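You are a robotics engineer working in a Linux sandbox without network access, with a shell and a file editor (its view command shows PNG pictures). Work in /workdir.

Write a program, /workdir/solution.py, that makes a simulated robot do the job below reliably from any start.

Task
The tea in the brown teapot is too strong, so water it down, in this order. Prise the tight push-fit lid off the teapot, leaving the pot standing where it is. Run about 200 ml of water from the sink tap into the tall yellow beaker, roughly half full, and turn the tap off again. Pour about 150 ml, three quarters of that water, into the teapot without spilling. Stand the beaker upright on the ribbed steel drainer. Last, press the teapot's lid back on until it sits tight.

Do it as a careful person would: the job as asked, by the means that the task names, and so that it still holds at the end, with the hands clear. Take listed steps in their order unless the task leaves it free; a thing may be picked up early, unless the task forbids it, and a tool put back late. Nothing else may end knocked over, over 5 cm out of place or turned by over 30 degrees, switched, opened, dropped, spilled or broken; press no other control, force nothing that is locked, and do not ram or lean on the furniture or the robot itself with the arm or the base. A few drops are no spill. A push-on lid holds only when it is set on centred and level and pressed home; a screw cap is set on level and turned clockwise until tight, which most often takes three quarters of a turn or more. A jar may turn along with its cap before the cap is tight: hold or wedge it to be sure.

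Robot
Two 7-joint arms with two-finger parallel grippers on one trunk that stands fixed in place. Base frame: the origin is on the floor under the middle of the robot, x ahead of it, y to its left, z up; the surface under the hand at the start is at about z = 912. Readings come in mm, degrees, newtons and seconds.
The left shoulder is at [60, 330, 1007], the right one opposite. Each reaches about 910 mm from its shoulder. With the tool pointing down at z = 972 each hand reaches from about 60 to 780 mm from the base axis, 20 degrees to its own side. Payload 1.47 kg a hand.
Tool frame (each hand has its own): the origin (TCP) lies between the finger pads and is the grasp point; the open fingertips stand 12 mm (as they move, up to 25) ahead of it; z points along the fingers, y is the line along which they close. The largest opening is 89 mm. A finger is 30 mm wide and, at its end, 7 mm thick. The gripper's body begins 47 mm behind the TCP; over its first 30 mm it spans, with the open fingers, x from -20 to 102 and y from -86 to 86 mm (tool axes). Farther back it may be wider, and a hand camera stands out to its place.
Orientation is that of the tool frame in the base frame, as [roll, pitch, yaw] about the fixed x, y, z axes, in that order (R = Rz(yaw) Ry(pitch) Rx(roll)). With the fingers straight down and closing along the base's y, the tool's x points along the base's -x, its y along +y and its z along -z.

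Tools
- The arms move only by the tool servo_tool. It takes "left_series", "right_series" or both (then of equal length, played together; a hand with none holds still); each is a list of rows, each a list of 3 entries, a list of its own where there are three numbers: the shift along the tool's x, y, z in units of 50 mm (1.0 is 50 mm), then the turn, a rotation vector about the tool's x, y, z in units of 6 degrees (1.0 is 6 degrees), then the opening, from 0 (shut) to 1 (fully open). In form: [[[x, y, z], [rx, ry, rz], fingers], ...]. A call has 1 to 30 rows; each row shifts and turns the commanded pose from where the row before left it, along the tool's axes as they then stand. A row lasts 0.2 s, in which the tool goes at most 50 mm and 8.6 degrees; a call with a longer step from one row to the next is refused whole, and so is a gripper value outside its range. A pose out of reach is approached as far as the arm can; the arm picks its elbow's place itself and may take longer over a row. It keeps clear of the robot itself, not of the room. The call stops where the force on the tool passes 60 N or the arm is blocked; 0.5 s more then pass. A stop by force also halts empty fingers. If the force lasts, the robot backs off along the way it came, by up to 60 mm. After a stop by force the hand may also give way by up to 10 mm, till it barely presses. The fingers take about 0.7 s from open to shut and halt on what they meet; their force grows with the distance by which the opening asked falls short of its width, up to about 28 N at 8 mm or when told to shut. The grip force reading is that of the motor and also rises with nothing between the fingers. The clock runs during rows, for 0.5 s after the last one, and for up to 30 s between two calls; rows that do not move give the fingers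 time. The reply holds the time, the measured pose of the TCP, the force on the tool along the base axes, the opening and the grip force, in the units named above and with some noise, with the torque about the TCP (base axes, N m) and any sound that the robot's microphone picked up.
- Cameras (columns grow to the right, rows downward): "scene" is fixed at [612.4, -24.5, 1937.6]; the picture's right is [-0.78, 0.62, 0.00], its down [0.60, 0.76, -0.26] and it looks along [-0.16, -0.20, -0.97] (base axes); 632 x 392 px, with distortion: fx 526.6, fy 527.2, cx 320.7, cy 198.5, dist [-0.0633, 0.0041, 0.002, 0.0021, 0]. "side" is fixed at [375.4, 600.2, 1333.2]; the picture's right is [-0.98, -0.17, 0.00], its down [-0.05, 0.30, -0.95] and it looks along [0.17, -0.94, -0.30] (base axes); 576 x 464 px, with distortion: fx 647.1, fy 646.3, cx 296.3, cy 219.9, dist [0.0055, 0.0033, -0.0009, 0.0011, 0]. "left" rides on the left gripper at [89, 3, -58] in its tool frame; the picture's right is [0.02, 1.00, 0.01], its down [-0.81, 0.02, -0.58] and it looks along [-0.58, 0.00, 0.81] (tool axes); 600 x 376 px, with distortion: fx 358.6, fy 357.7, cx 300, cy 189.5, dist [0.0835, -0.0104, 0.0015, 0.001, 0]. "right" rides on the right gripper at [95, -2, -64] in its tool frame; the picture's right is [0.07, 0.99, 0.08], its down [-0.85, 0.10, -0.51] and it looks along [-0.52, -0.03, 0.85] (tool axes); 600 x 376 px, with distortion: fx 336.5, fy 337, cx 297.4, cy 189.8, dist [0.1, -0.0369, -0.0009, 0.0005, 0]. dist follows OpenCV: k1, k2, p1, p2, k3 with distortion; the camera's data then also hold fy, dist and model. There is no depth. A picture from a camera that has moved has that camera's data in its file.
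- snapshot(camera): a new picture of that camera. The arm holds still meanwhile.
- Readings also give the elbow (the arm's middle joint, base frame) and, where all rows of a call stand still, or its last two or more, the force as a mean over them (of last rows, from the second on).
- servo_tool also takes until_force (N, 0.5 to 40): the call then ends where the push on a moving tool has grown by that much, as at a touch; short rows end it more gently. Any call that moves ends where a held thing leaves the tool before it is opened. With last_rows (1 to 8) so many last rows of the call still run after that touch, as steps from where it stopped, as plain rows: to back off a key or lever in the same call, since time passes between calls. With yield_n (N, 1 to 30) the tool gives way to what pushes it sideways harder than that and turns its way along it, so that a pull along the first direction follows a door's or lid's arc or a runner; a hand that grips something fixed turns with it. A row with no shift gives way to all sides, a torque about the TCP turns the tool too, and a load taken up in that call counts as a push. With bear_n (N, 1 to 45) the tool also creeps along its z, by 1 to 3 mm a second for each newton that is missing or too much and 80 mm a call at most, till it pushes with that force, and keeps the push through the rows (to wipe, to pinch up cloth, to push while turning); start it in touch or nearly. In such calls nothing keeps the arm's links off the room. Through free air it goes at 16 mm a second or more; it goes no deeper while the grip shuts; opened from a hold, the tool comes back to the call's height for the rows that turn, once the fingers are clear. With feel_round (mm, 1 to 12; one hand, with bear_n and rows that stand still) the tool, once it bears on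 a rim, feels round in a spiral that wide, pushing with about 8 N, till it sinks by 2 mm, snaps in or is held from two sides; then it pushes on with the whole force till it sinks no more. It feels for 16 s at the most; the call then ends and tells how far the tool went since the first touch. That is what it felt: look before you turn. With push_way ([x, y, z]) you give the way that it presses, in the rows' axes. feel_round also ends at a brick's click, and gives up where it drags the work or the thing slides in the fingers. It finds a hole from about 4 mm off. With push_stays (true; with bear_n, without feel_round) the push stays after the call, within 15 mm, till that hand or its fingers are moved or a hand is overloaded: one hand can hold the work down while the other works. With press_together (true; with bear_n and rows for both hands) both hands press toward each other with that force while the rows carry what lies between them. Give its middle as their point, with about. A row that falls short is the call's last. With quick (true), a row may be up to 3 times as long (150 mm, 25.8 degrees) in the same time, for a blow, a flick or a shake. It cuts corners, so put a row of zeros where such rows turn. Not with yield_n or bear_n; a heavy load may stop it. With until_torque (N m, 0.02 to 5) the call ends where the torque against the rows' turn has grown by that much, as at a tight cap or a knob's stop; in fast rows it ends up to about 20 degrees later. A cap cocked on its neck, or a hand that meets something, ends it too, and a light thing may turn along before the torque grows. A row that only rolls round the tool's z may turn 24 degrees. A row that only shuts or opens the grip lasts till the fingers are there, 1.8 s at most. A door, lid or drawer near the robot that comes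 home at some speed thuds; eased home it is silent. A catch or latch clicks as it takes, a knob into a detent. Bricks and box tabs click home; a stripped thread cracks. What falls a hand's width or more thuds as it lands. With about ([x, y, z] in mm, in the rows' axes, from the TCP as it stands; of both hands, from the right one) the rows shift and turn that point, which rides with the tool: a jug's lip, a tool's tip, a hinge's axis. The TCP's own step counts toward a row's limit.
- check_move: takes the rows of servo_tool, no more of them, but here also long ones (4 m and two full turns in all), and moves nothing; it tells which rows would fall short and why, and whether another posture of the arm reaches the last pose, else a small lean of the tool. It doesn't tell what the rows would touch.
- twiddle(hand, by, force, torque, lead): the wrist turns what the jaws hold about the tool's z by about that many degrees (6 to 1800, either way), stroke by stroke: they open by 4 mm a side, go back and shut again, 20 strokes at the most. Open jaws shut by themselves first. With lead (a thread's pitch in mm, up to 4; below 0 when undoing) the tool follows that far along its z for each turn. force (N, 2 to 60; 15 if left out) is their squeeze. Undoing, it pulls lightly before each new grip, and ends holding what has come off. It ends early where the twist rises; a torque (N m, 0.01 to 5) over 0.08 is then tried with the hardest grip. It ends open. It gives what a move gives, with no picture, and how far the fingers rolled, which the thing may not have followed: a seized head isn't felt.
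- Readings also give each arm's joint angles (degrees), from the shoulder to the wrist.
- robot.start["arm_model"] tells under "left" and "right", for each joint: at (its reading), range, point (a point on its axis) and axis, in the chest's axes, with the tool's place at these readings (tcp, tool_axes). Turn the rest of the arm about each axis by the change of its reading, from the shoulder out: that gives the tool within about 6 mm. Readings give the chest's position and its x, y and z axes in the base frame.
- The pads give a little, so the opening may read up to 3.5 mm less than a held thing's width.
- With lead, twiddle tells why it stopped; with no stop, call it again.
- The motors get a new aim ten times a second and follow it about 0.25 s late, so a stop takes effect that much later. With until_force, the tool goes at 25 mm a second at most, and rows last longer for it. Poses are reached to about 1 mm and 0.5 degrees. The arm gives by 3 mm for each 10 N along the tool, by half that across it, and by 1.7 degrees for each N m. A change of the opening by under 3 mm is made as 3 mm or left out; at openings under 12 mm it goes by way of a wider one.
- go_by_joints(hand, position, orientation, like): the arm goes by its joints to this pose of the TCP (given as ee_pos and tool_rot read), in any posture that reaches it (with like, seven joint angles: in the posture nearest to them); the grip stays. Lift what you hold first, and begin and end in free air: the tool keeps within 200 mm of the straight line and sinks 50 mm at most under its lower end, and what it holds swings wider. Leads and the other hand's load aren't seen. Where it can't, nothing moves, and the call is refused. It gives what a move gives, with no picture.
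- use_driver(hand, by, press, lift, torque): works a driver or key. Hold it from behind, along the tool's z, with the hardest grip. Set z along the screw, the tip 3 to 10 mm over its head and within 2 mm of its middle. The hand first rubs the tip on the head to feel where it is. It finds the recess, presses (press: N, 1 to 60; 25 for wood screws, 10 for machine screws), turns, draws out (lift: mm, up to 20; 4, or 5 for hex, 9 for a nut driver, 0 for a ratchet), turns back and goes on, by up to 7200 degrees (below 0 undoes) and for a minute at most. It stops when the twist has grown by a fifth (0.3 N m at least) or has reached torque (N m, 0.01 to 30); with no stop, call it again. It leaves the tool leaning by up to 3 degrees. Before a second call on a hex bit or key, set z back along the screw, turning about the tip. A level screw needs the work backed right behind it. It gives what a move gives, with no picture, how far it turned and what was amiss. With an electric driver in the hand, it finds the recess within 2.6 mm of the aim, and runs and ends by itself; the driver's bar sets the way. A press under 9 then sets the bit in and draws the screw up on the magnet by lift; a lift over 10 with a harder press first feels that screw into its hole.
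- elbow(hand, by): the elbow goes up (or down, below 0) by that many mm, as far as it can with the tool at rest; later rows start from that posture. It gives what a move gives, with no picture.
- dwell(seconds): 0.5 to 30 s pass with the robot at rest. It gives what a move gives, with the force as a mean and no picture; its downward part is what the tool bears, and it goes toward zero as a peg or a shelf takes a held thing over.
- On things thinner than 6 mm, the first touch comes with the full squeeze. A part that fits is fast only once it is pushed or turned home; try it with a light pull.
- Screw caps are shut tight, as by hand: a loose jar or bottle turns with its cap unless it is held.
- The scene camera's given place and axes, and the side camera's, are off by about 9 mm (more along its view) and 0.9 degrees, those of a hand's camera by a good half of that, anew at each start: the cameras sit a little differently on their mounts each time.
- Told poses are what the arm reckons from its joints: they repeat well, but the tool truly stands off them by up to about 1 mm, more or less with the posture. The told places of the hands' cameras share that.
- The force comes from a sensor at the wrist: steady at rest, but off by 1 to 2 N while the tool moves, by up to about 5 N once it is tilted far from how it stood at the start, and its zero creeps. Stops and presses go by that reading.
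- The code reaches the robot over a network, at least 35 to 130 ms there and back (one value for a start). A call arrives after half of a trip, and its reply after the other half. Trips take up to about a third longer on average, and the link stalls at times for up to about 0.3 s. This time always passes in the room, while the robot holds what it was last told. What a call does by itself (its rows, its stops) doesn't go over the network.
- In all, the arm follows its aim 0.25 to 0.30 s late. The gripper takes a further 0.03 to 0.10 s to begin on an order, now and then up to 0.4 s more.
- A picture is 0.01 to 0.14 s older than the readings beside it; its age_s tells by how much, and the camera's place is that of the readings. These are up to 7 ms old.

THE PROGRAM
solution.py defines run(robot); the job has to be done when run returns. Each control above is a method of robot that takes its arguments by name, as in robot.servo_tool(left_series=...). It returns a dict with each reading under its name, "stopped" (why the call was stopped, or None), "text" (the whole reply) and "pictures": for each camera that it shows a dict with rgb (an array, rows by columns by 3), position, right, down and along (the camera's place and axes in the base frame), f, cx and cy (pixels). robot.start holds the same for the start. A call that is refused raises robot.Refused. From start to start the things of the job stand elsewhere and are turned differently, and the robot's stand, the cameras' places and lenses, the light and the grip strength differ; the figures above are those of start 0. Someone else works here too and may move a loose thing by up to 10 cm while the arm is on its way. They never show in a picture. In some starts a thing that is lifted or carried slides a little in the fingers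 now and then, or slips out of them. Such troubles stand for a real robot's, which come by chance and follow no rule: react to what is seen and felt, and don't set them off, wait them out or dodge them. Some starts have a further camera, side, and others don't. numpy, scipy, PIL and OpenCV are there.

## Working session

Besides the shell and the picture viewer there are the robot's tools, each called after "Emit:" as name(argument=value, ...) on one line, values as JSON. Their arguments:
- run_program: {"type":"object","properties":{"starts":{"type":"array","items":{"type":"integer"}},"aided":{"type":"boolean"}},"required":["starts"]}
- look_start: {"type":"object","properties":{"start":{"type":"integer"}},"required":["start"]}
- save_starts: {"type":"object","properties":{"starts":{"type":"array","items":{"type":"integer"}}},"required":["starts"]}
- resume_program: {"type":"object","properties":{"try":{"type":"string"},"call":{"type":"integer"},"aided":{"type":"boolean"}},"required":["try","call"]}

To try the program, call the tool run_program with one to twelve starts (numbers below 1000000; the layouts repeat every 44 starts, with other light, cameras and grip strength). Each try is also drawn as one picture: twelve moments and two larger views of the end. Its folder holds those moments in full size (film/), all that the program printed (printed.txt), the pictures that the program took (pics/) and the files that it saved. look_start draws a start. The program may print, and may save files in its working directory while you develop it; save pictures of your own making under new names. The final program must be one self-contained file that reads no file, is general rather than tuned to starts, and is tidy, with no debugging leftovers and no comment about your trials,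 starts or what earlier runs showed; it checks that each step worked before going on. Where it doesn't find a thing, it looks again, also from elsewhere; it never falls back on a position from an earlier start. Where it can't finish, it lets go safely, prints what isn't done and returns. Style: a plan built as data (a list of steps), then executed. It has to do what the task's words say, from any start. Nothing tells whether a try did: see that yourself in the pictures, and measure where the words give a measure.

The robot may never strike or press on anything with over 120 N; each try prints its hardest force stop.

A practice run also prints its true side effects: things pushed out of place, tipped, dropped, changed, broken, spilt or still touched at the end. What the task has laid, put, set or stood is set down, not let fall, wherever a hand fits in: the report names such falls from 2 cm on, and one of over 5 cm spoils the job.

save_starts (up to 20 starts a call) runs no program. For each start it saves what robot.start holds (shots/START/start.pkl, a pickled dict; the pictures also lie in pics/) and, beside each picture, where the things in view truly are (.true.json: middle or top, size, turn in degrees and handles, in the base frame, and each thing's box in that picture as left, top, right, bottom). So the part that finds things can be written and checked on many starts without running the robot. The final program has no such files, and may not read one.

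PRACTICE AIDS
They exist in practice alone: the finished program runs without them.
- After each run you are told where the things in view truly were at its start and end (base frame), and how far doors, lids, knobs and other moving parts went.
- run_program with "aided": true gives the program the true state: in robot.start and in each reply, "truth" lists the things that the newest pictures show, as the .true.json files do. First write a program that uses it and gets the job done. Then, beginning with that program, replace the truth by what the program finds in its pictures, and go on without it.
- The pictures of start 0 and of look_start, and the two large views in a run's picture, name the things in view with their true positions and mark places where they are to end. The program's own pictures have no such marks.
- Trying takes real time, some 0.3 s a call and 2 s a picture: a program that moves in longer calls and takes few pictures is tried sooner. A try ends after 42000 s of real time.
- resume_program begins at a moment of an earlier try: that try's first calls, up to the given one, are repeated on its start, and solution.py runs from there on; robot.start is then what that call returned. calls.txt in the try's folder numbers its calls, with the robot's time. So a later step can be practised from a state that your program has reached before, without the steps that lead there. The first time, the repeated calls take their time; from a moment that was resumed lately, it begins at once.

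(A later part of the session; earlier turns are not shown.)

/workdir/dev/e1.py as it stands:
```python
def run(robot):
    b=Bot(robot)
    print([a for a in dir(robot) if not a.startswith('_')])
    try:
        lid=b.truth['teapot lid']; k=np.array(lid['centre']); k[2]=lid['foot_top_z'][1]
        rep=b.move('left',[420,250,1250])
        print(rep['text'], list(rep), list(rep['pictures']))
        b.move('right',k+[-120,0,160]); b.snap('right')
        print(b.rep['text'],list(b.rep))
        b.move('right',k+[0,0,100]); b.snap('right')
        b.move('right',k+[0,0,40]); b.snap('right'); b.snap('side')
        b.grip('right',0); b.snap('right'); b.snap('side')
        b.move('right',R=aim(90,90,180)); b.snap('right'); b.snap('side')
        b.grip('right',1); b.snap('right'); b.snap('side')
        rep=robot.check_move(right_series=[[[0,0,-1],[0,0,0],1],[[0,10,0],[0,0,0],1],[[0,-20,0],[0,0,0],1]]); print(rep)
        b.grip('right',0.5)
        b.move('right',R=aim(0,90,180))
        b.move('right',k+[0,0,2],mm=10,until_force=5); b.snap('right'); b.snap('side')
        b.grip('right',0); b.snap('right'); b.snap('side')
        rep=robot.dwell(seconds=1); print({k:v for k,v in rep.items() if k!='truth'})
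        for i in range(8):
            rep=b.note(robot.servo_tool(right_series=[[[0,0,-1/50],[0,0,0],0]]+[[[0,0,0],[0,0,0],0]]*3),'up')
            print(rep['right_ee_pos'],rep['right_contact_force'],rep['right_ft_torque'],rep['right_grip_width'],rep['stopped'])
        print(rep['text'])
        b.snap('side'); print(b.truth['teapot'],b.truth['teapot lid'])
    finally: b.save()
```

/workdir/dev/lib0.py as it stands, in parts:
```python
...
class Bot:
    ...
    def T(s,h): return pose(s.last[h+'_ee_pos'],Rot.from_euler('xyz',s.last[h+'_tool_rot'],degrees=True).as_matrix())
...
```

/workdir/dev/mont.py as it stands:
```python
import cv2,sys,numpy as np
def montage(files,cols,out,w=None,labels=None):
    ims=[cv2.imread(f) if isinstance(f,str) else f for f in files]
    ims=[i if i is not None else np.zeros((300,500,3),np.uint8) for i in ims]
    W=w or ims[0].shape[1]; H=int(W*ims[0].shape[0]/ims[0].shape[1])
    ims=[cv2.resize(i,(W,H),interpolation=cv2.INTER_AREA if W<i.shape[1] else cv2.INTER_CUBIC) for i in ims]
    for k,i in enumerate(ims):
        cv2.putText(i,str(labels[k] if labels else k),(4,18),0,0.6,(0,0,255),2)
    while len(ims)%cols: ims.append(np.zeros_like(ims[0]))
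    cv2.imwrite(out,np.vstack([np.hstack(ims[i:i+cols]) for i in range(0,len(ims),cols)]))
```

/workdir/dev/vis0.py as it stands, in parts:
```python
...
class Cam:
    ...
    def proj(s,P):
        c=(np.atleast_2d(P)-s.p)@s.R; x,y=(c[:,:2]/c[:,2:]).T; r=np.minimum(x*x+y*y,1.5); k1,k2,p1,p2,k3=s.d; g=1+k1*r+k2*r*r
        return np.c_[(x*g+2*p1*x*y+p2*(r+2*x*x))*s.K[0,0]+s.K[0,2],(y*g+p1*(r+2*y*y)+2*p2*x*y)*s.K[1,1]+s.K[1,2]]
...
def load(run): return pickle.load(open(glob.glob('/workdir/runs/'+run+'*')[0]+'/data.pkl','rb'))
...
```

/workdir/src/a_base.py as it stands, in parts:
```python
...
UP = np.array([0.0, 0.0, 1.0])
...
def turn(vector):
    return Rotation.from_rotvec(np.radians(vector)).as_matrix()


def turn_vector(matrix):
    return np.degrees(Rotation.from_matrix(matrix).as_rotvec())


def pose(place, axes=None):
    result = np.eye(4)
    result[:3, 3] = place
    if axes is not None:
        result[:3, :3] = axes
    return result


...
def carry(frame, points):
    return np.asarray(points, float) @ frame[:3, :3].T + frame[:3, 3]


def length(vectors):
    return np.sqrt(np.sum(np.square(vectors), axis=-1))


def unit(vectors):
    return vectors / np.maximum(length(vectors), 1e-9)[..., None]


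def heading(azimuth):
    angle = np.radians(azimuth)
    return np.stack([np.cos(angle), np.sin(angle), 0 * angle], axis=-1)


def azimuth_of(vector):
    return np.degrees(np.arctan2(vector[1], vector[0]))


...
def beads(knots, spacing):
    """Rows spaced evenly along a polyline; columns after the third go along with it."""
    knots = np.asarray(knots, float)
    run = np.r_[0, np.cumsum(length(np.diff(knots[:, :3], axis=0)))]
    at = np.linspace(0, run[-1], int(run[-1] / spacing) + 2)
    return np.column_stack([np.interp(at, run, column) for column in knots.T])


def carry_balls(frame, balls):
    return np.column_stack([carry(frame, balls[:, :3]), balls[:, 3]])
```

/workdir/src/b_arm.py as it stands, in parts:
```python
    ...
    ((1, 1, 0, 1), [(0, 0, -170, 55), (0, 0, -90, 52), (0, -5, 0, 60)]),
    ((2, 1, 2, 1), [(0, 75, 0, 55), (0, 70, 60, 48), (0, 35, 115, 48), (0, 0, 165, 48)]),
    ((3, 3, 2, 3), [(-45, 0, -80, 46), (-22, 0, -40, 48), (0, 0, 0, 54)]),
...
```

View /tmp/a.png

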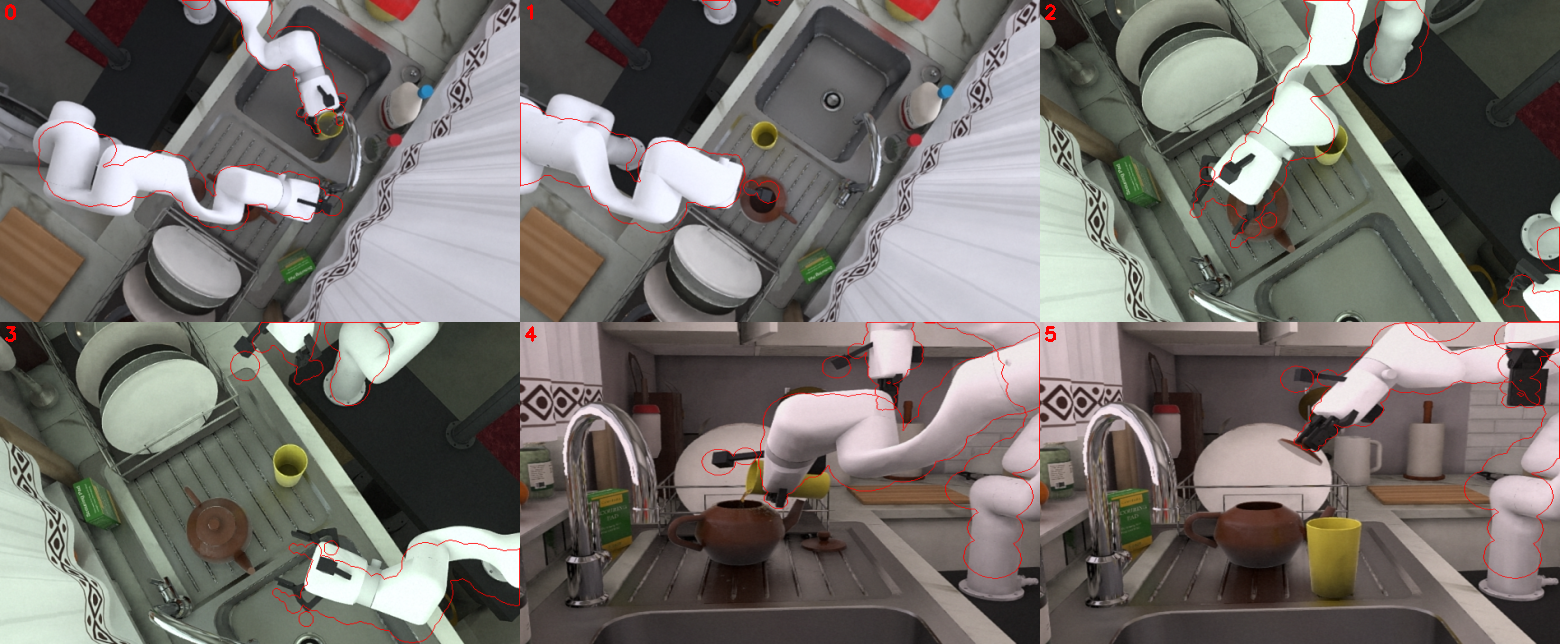

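```bash
cd /workdir; sed -i 's/\[(0, 75, 0, 55), (0, 70, 60, 48), (0, 35, 115, 48), (0, 0, 165, 48)\]/[(0, -68, 0, 55), (0, -65, 60, 48), (0, -32, 115, 48), (0, 0, 165, 48)]/' src/b_arm.py
cat > /tmp/t.py <<'E'
exec(open('dev/vis0.py').read()); exec(open('src/a_base.py').read())
log,shots=load('014'); l2,s2=load('005'); cal=pickle.load(open('dev/cal0.pkl','rb'))
def rect(s,o,u,ur,zr,k):
    c=Cam(s['pic'],cal[s['cam']]); U,Z=np.meshgrid(np.arange(ur[0],ur[1],1/k),np.arange(zr[1],zr[0],-1/k))
    P=np.array(o)+U[...,None]*u+Z[...,None]*UP; m=c.proj(P.reshape(-1,3)).reshape(*U.shape,2).astype(np.float32)
    im=cv2.remap(s['pic']['rgb'][...,::-1],m[...,0],m[...,1],cv2.INTER_CUBIC)
    for a in range(ur[0],ur[1],20):
        for z in range(zr[0],zr[1],20): cv2.circle(im,(int((a-ur[0])*k),int((zr[1]-z)*k)),3 if a%100==0 and z%100==0 else 1,(0,255,0),-1)
    return im
a=rect(shots[8],[790,-112,912],unit(np.array([93,-154,0.])),(-220,100),(-20,380),2)
b=rect(shots[14],[790,-112,912],heading(-97),(-60,100),(-20,180),4)
c=rect(shots[5],[615,-186,912],heading(-90),(-140,140),(-20,180),2)
s=s2[9]; d=np.array([615,-186,0])-s['pic']['position']; 
d=rect(s,[615,-186,912],heading(azimuth_of(d)-90),(-140,140),(-20,180),2)
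cv2.imwrite('/tmp/a.png',np.hstack([a,b,np.vstack([c,d])]))
E
python3 /tmp/t.py
```

```text
(no output)
```

View /tmp/a.png

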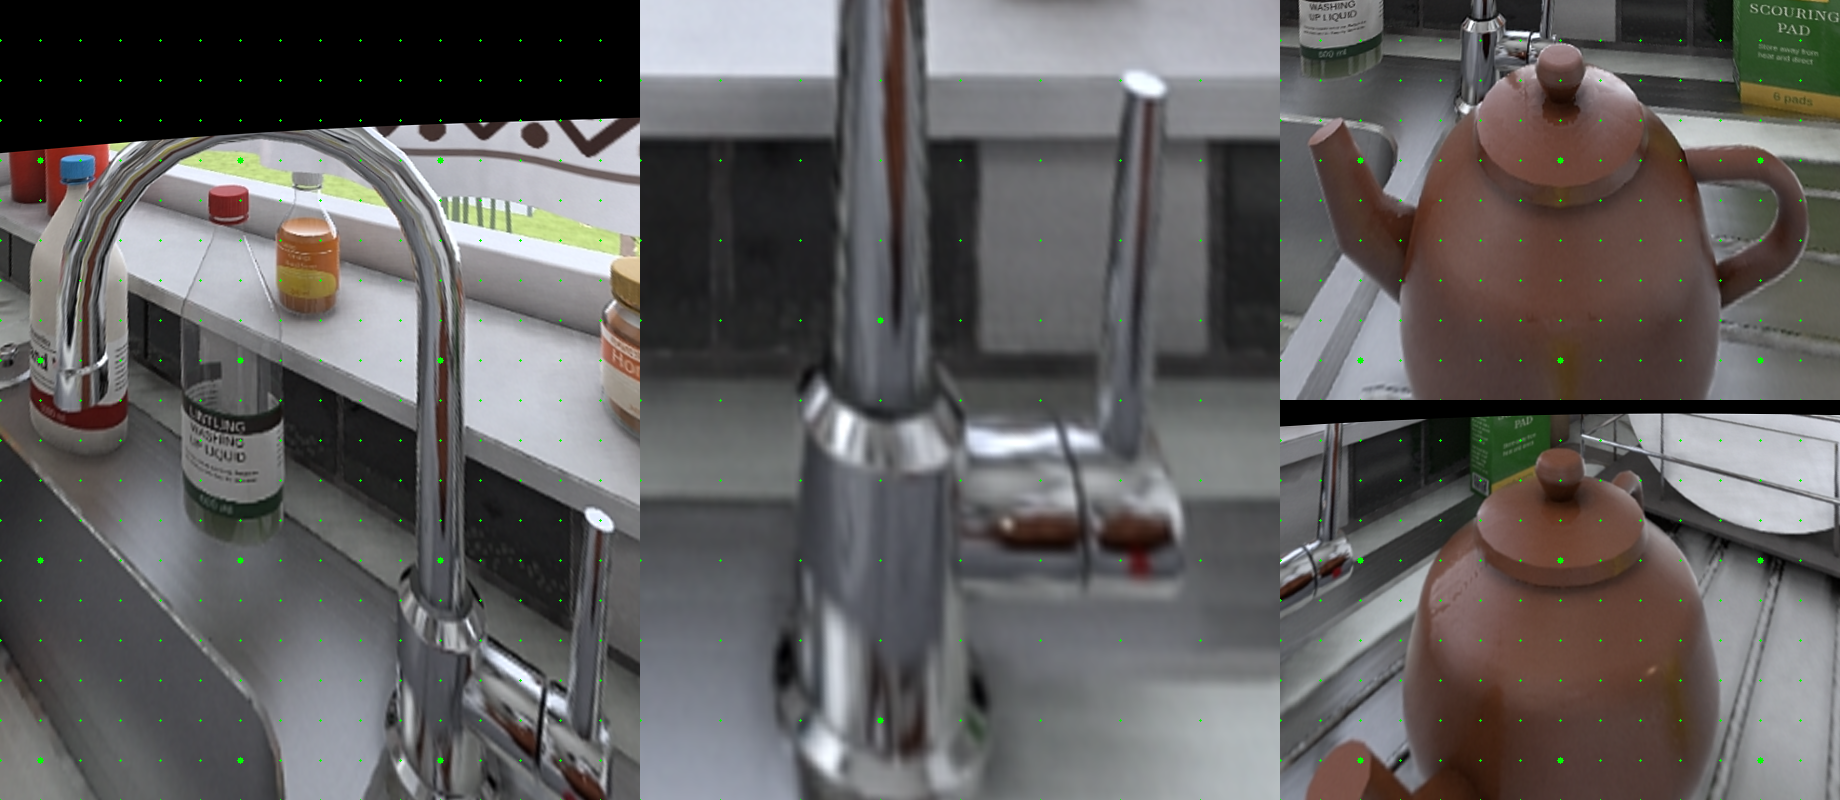

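```bash
cd /workdir; cat > src/c_shapes.py <<'E'

# ---------------------------------------------------------------- the things' shapes

# Profiles are (radius, height) in a frame at the middle of the thing's foot.
POT_PROFILE = np.array([(48, 0), (66, 22), (74.5, 52), (73, 80), (58, 105), (42, 120)], float)
LID_PROFILE = np.array([(43, 2), (43, 8), (10, 14)], float)
BEAKER_PROFILE = np.array([(28, 0), (36.5, 125)], float)
POT_HEIGHT, POT_MOUTH_RADIUS = 122.0, 38.0
LID_SEAT_HEIGHT, LID_RADIUS, KNOB_HEIGHT, KNOB_WIDTH = 119.0, 43.0, 25.0, 25.0
BEAKER_HEIGHT, BEAKER_RADIUS, BEAKER_WALL, BEAKER_FLOOR = 125.0, 36.5, 2.0, 5.0
# Tubes are rows of (x, y, z, radius). The pot's spout points along its x.
POT_SPOUT = [(75, 0, 55, 18), (98, 0, 68, 14), (116, 0, 112, 11)]
POT_HANDLE = [(-70, 0, 98, 8), (-100, 0, 100, 8), (-116, 0, 80, 8), (-112, 0, 55, 8), (-78, 0, 35, 8)]

# The sink's frame is at the tap's foot, with x toward the wall and y toward the bowl.
TAP_COLUMN = [(0, 0, 14, 20.5), (0, 0, 76, 20.5)]
TAP_RISER = [(0, 0, 92, 11.5), (0, 0, 219, 11.5)]
LEVER_HUB = [(0, -26, 54, 17), (0, -66, 54, 17)]
LEVER_ROD = [(0, -60, 75, 5.5), (0, -66, 156, 5.5)]
LEVER_PIVOT = np.array([0.0, -64.0, 54.0])
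NECK_REACH, OUTLET_HEIGHT = 180.0, 183.0
TAP_NECK = [(90 - 90 * np.cos(a), 0, 219 + 90 * np.sin(a), 11.5) for a in np.linspace(0, np.pi, 19)]
TAP_NECK += [(NECK_REACH, 0, OUTLET_HEIGHT + 4, 12.5)]


def ring(radius, height, count=48):
    return radius * heading(np.arange(count) * 360 / count) + height * UP


def lathe(profile, count=48):
    return np.vstack([ring(radius, height, count) for radius, height in profile])


def hull_outline(corners, eye, count=90):
    """Points and outward normals along the outline of a convex body seen from the eye."""
    middle = corners.mean(axis=0)
    ahead = unit(middle - eye)
    plane = np.linalg.svd(ahead[None])[2][1:]
    flat = (corners - eye) @ plane.T / ((corners - eye) @ ahead)[:, None]
    order = cv2.convexHull((flat * 1000).astype(np.float32), returnPoints=False)[:, 0]
    after = np.roll(order, -1)
    run = np.r_[0, np.cumsum(length(flat[after] - flat[order]))]
    part, side = np.modf(np.interp((np.arange(count) + 0.5) / count * run[-1], run, np.arange(len(run))))
    start, end = corners[order[side.astype(int)]], corners[after[side.astype(int)]]
    points = start + part[:, None] * (end - start)
    normals = unit(np.cross(end - start, points - eye))
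    return points, normals * np.sign(np.sum(normals * (points - middle), axis=1))[:, None]


def tube_outline(tube, eye):
    """Points along both edges of a tube seen from the eye, and the edges' directions."""
    along = unit(np.gradient(tube[:, :3], axis=0))
    out = unit(np.cross(along, tube[:, :3] - eye)) * tube[:, 3:]
    return np.concatenate([tube[:, :3] + out, tube[:, :3] - out], axis=-2), np.vstack([along, along])

E
cat > src/d_view.py <<'E'

# ---------------------------------------------------------------- seeing

MOUNT_DOUBT = np.array([5, 5, 9, 0.55, 0.55, 0.55])
OUTLINES = {"pot": (lathe(POT_PROFILE), "brown"), "lid": (lathe(LID_PROFILE), "brown"),
            "beaker": (lathe(BEAKER_PROFILE), "yellow")}


def nudged(frame, change):
    return frame @ pose(change[:3], turn(change[3:]))


class Camera:
    """A camera's colour cast, and how far it sits from where it is said to be."""

    def __init__(self, name, picture):
        self.name = name
        self.mount = np.zeros(6)
        pixels = picture["rgb"].reshape(-1, 3).astype(float)
        pixels = pixels[(pixels.min(axis=1) > 40) & (pixels.max(axis=1) < 240)]
        self.cast = np.median(pixels / pixels.mean(axis=1, keepdims=True), axis=0)


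class View:
    """One picture, with maps of its colours and of what the robot's own bulk hides."""

    def __init__(self, camera, picture):
        self.camera, self.picture = camera, picture
        axes = np.column_stack([picture[key] for key in ("right", "down", "along")])
        self.told = pose(picture["position"], turn(turn_vector(axes)))
        self.focal = np.array([picture["f"], picture.get("fy", picture["f"])])
        self.centre = np.array([picture["cx"], picture["cy"]])
        self.lens = np.array(picture.get("dist", np.zeros(5)), float)
        self.rgb = cv2.GaussianBlur((picture["rgb"] / camera.cast).astype(np.float32), (0, 0), 0.7)
        red, green, blue = self.rgb.transpose(2, 0, 1)
        total = red + green + blue + 30
        self.colours = {
            "brown": np.clip((red - green - np.maximum(green - blue - 0.12 * total, 0)) / total / 0.08, 0, 1),
            "yellow": np.clip((np.minimum(red, green) - blue - 1.5 * np.abs(red - green)) / total / 0.12, 0, 1)}
        self.open = np.ones(red.shape, np.float32)

    def frame(self, mount=None):
        return nudged(self.told, self.camera.mount if mount is None else mount)

    def eye(self):
        return self.frame()[:3, 3]

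    def pixels(self, points, mount=None):
        frame = self.frame(mount)
        local = (points - frame[:3, 3]) @ frame[:3, :3]
        flat = np.clip(local[..., :2] / np.maximum(local[..., 2:], 1e-3), -4, 4)
        x, y = flat[..., 0], flat[..., 1]
        k1, k2, p1, p2, k3 = self.lens
        r2 = np.minimum(x * x + y * y, 1.3)
        gain = 1 + r2 * (k1 + r2 * (k2 + r2 * k3))
        bent = np.stack([x * gain + 2 * p1 * x * y + p2 * (r2 + 2 * x * x),
                         y * gain + 2 * p2 * x * y + p1 * (r2 + 2 * y * y)], axis=-1)
        return bent * self.focal + self.centre

    def rays(self, pixels):
        flat = cv2.undistortPoints(((pixels - self.centre) / self.focal)[:, None], np.eye(3), self.lens)[:, 0]
        return unit(np.column_stack([flat, np.ones(len(flat))])) @ self.frame()[:3, :3].T

    def sample(self, image, pixels):
        return ndimage.map_coordinates(image, [pixels[..., 1], pixels[..., 0]], order=1, cval=0.0)

    def edges(self, colour, points, normals, reach):
        """Where the colour ends, within reach (pixels) of each point along its normal.

        Gives the pixels, the normals in the picture, which points are in sight and which found an edge.
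        """
        start = self.pixels(points)
        across = unit(self.pixels(points + 0.5 * normals) - start)
        steps = np.arange(-reach - 3, reach + 3.1, 0.5)
        lines = start[:, None] + steps[:, None] * across[:, None]
        shade = np.stack([self.sample(self.rgb[..., band], lines) for band in range(3)], axis=-1)
        slope = length(shade[:, 7:-5] - shade[:, 5:-7]) / (shade[:, 6:-6].mean(axis=-1) + 40)
        tint = self.sample(self.colours[colour], lines)
        strength = slope * np.clip(tint[:, :-12] - 1.5 * tint[:, 12:] - 0.15, 0, 0.3)
        best = strength[:, 1:-1].argmax(axis=1) + 1
        before, peak, after = (strength[np.arange(len(best)), best + side] for side in (-1, 0, 1))
        fine = np.clip((after - before) / np.maximum(2 * (2 * peak - before - after), 1e-9), -1, 1)
        sighted = self.sample(self.open, lines).min(axis=1) > 0.5
        found = sighted & (peak > 0.008) & (peak >= np.maximum(before, after))
        return start + (steps[best + 6] + 0.5 * fine)[:, None] * across, across, sighted, found

E
cat > /tmp/t.py <<'E'
exec(open('dev/vis0.py').read())
for f in 'a_base b_arm c_shapes d_view'.split(): exec(open(f'src/{f}.py').read())
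log,shots=load('014'); l2,s2=load('005'); cal=pickle.load(open('dev/cal0.pkl','rb')); l3,s3=load('004')
st=pickle.load(open('shots/0/start.pkl','rb'))
cams={h:Camera(h,st['pictures'][h]) for h in HANDS}
for h in HANDS: cams[h].mount=cal[h].copy(); print(cams[h].cast)
V=[View(cams[s['cam']],s['pic']) for i,s in enumerate(shots+s2+s3[:3]) if s['cam'] in HANDS and i not in (17,20,21,23)]+[View(cams[h],st['pictures'][h]) for h in HANDS]
zs=np.array([0,10,22,37,52,66,80,93,105,120.])
x=np.r_[cal['left'],cal['right'],615,-186,404,-196,912,np.interp(zs,*POT_PROFILE.T[::-1])+np.r_[0,.5,0,.5,0,.5,0,.5,0,0],28,36.5,0,0]
def model(x,n,P):
    # P: (angle-unit xy, z)
    if n=='pot': return np.c_[P[:,:2]*np.interp(P[:,2],zs,x[17:27])[:,None],P[:,2]]+[x[12],x[13],x[16]]
    a=np.arctan2(P[:,1],P[:,0])
    return np.c_[P[:,:2]*(np.interp(P[:,2],[0,125],x[27:29])+x[29]*np.cos(2*a)+x[30]*np.sin(2*a))[:,None],P[:,2]]+[x[14],x[15],x[16]]
x0=x.copy()
for reach in (10,6,4,3,3,2.5):
    E=[]
    for h,m in zip(HANDS,(x[:6],x[6:12])): cams[h].mount=m
    for v in V:
        for n,o,prof in (('pot',[x[12],x[13],x[16]],np.c_[x[17:27],zs]),('beaker',[x[14],x[15],x[16]],np.c_[x[27:29],[0,125]])):
            P,N=hull_outline(lathe(prof),v.eye()-o); px,ac,sg,ok=v.edges(OUTLINES[n][1],P+o,N,reach)
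            if n=='pot': ok&=P[:,2]<112
            if ok.sum()>5: E.append((v,n,np.c_[unit(P[ok,:2]),P[ok,2]],px[ok],ac[ok],sg.sum()))
    def res(x): return np.concatenate([((v.pixels(model(x,n,P),x[:6] if v.camera.name=='left' else x[6:12])-px)*ac).sum(1) for v,n,P,px,ac,_ in E]+[(x-x0)*.3])
    x=least_squares(res,x,loss='cauchy',f_scale=reach/4).x; r=res(x); print(len(r),np.median(np.abs(r)))
print(x[:12],x[12:17],x[17:27],x[27:],sep='\n')
print([(V.index(v),n[0],len(P),int(sg),round(float(np.median(np.abs(((v.pixels(model(x,n,P))-px)*ac).sum(1)))),1)) for v,n,P,px,ac,sg in E])
cal['left'],cal['right']=x[:6],x[6:12]; pickle.dump(cal,open('dev/cal0b.pkl','wb'))
S=pose([790,-112,912],turn(UP*-7)); ims=[]
for i in (4,7,9,13,15,0):
    v=V[i]; im=v.picture['rgb'][...,::-1].copy()
    for vv,n,P,px,ac,_ in E:
        if vv is v:
            for p in px: im[int(round(p[1])),int(round(p[0]))]=(255,255,0)
    for t,F in ((TAP_COLUMN,S),(TAP_RISER,S),(LEVER_HUB,S),(LEVER_ROD,S),(TAP_NECK,S@pose(0,turn(UP*128)))):
        for p in v.pixels(tube_outline(carry_balls(F,beads(t,6)),v.eye())[0]): cv2.circle(im,(int(round(p[0])),int(round(p[1]))),1,(0,0,255),-1)
    for X in range(-500,101,50):
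        for Y in range(-400,501,50):
            p=v.pixels(carry(S,[X,Y,3])); cv2.circle(im,(int(round(p[0])),int(round(p[1]))),2 if X%200==0 and Y%200==0 else 1,(0,255,0),-1)
    ims.append(im)
montage(ims,3,'/tmp/a.png',600)
E
python3 /tmp/t.py
```

```text
[0.98 1.   1.02]
[0.99 1.   1.  ]
2265 0.5433398997753156
1969 0.39581521679673826
1780 0.33629503864093424
1742 0.31712124005671904
1838 0.3335390667100548
1673 0.3039926081956793
[-3.06 -1.62 -4.24  0.26  0.41  0.11  2.93  2.44 12.78 -0.39  0.15 -0.15]
[ 615.81 -185.91  404.55 -195.77  911.45]
[48.   73.88 72.54 72.35 73.83 72.39 69.99 66.3  59.24 45.73]
[30.04 36.94  0.01 -0.01]
[(0, 'p', 31, 90, 0.2), (0, 'b', 71, 90, 0.2), (2, 'p', 82, 90, 0.3), (3, 'p', 34, 90, 0.4), (4, 'p', 24, 90, 0.6), (5, 'p', 15, 54, 0.7), (5, 'b', 86, 90, 0.2), (6, 'b', 81, 90, 0.2), (7, 'p', 10, 10, 0.3), (8, 'p', 6, 18, 0.9), (9, 'p', 37, 90, 0.6), (9, 'b', 34, 61, 0.3), (10, 'p', 25, 90, 0.7), (10, 'b', 30, 45, 0.3), (11, 'p', 9, 48, 0.7), (11, 'b', 70, 90, 0.6), (12, 'p', 20, 62, 1.1), (12, 'b', 67, 90, 0.4), (13, 'p', 18, 46, 0.4), (14, 'p', 30, 90, 0.7), (15, 'p', 33, 68, 0.6), (15, 'b', 30, 52, 0.3), (16, 'b', 80, 90, 0.2), (17, 'p', 43, 74, 0.2), (17, 'b', 46, 61, 0.2), (18, 'p', 49, 55, 0.2), (20, 'b', 83, 90, 0.3), (21, 'b', 8, 29, 0.3), (22, 'p', 35, 90, 0.5), (22, 'b', 47, 70, 0.2), (23, 'p', 25, 90, 0.5), (23, 'b', 13, 24, 0.3), (24, 'p', 8, 34, 0.3), (24, 'b', 71, 90, 0.3), (25, 'p', 13, 40, 0.9), (26, 'p', 12, 41, 0.9), (27, 'p', 33, 90, 0.3), (27, 'b', 30, 30, 0.4), (28, 'p', 46, 80, 0.2), (29, 'p', 25, 85, 0.5), (30, 'p', 21, 72, 0.6), (30, 'b', 8, 8, 0.5), (31, 'p', 31, 90, 0.2), (31, 'b', 72, 90, 0.2)]
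```

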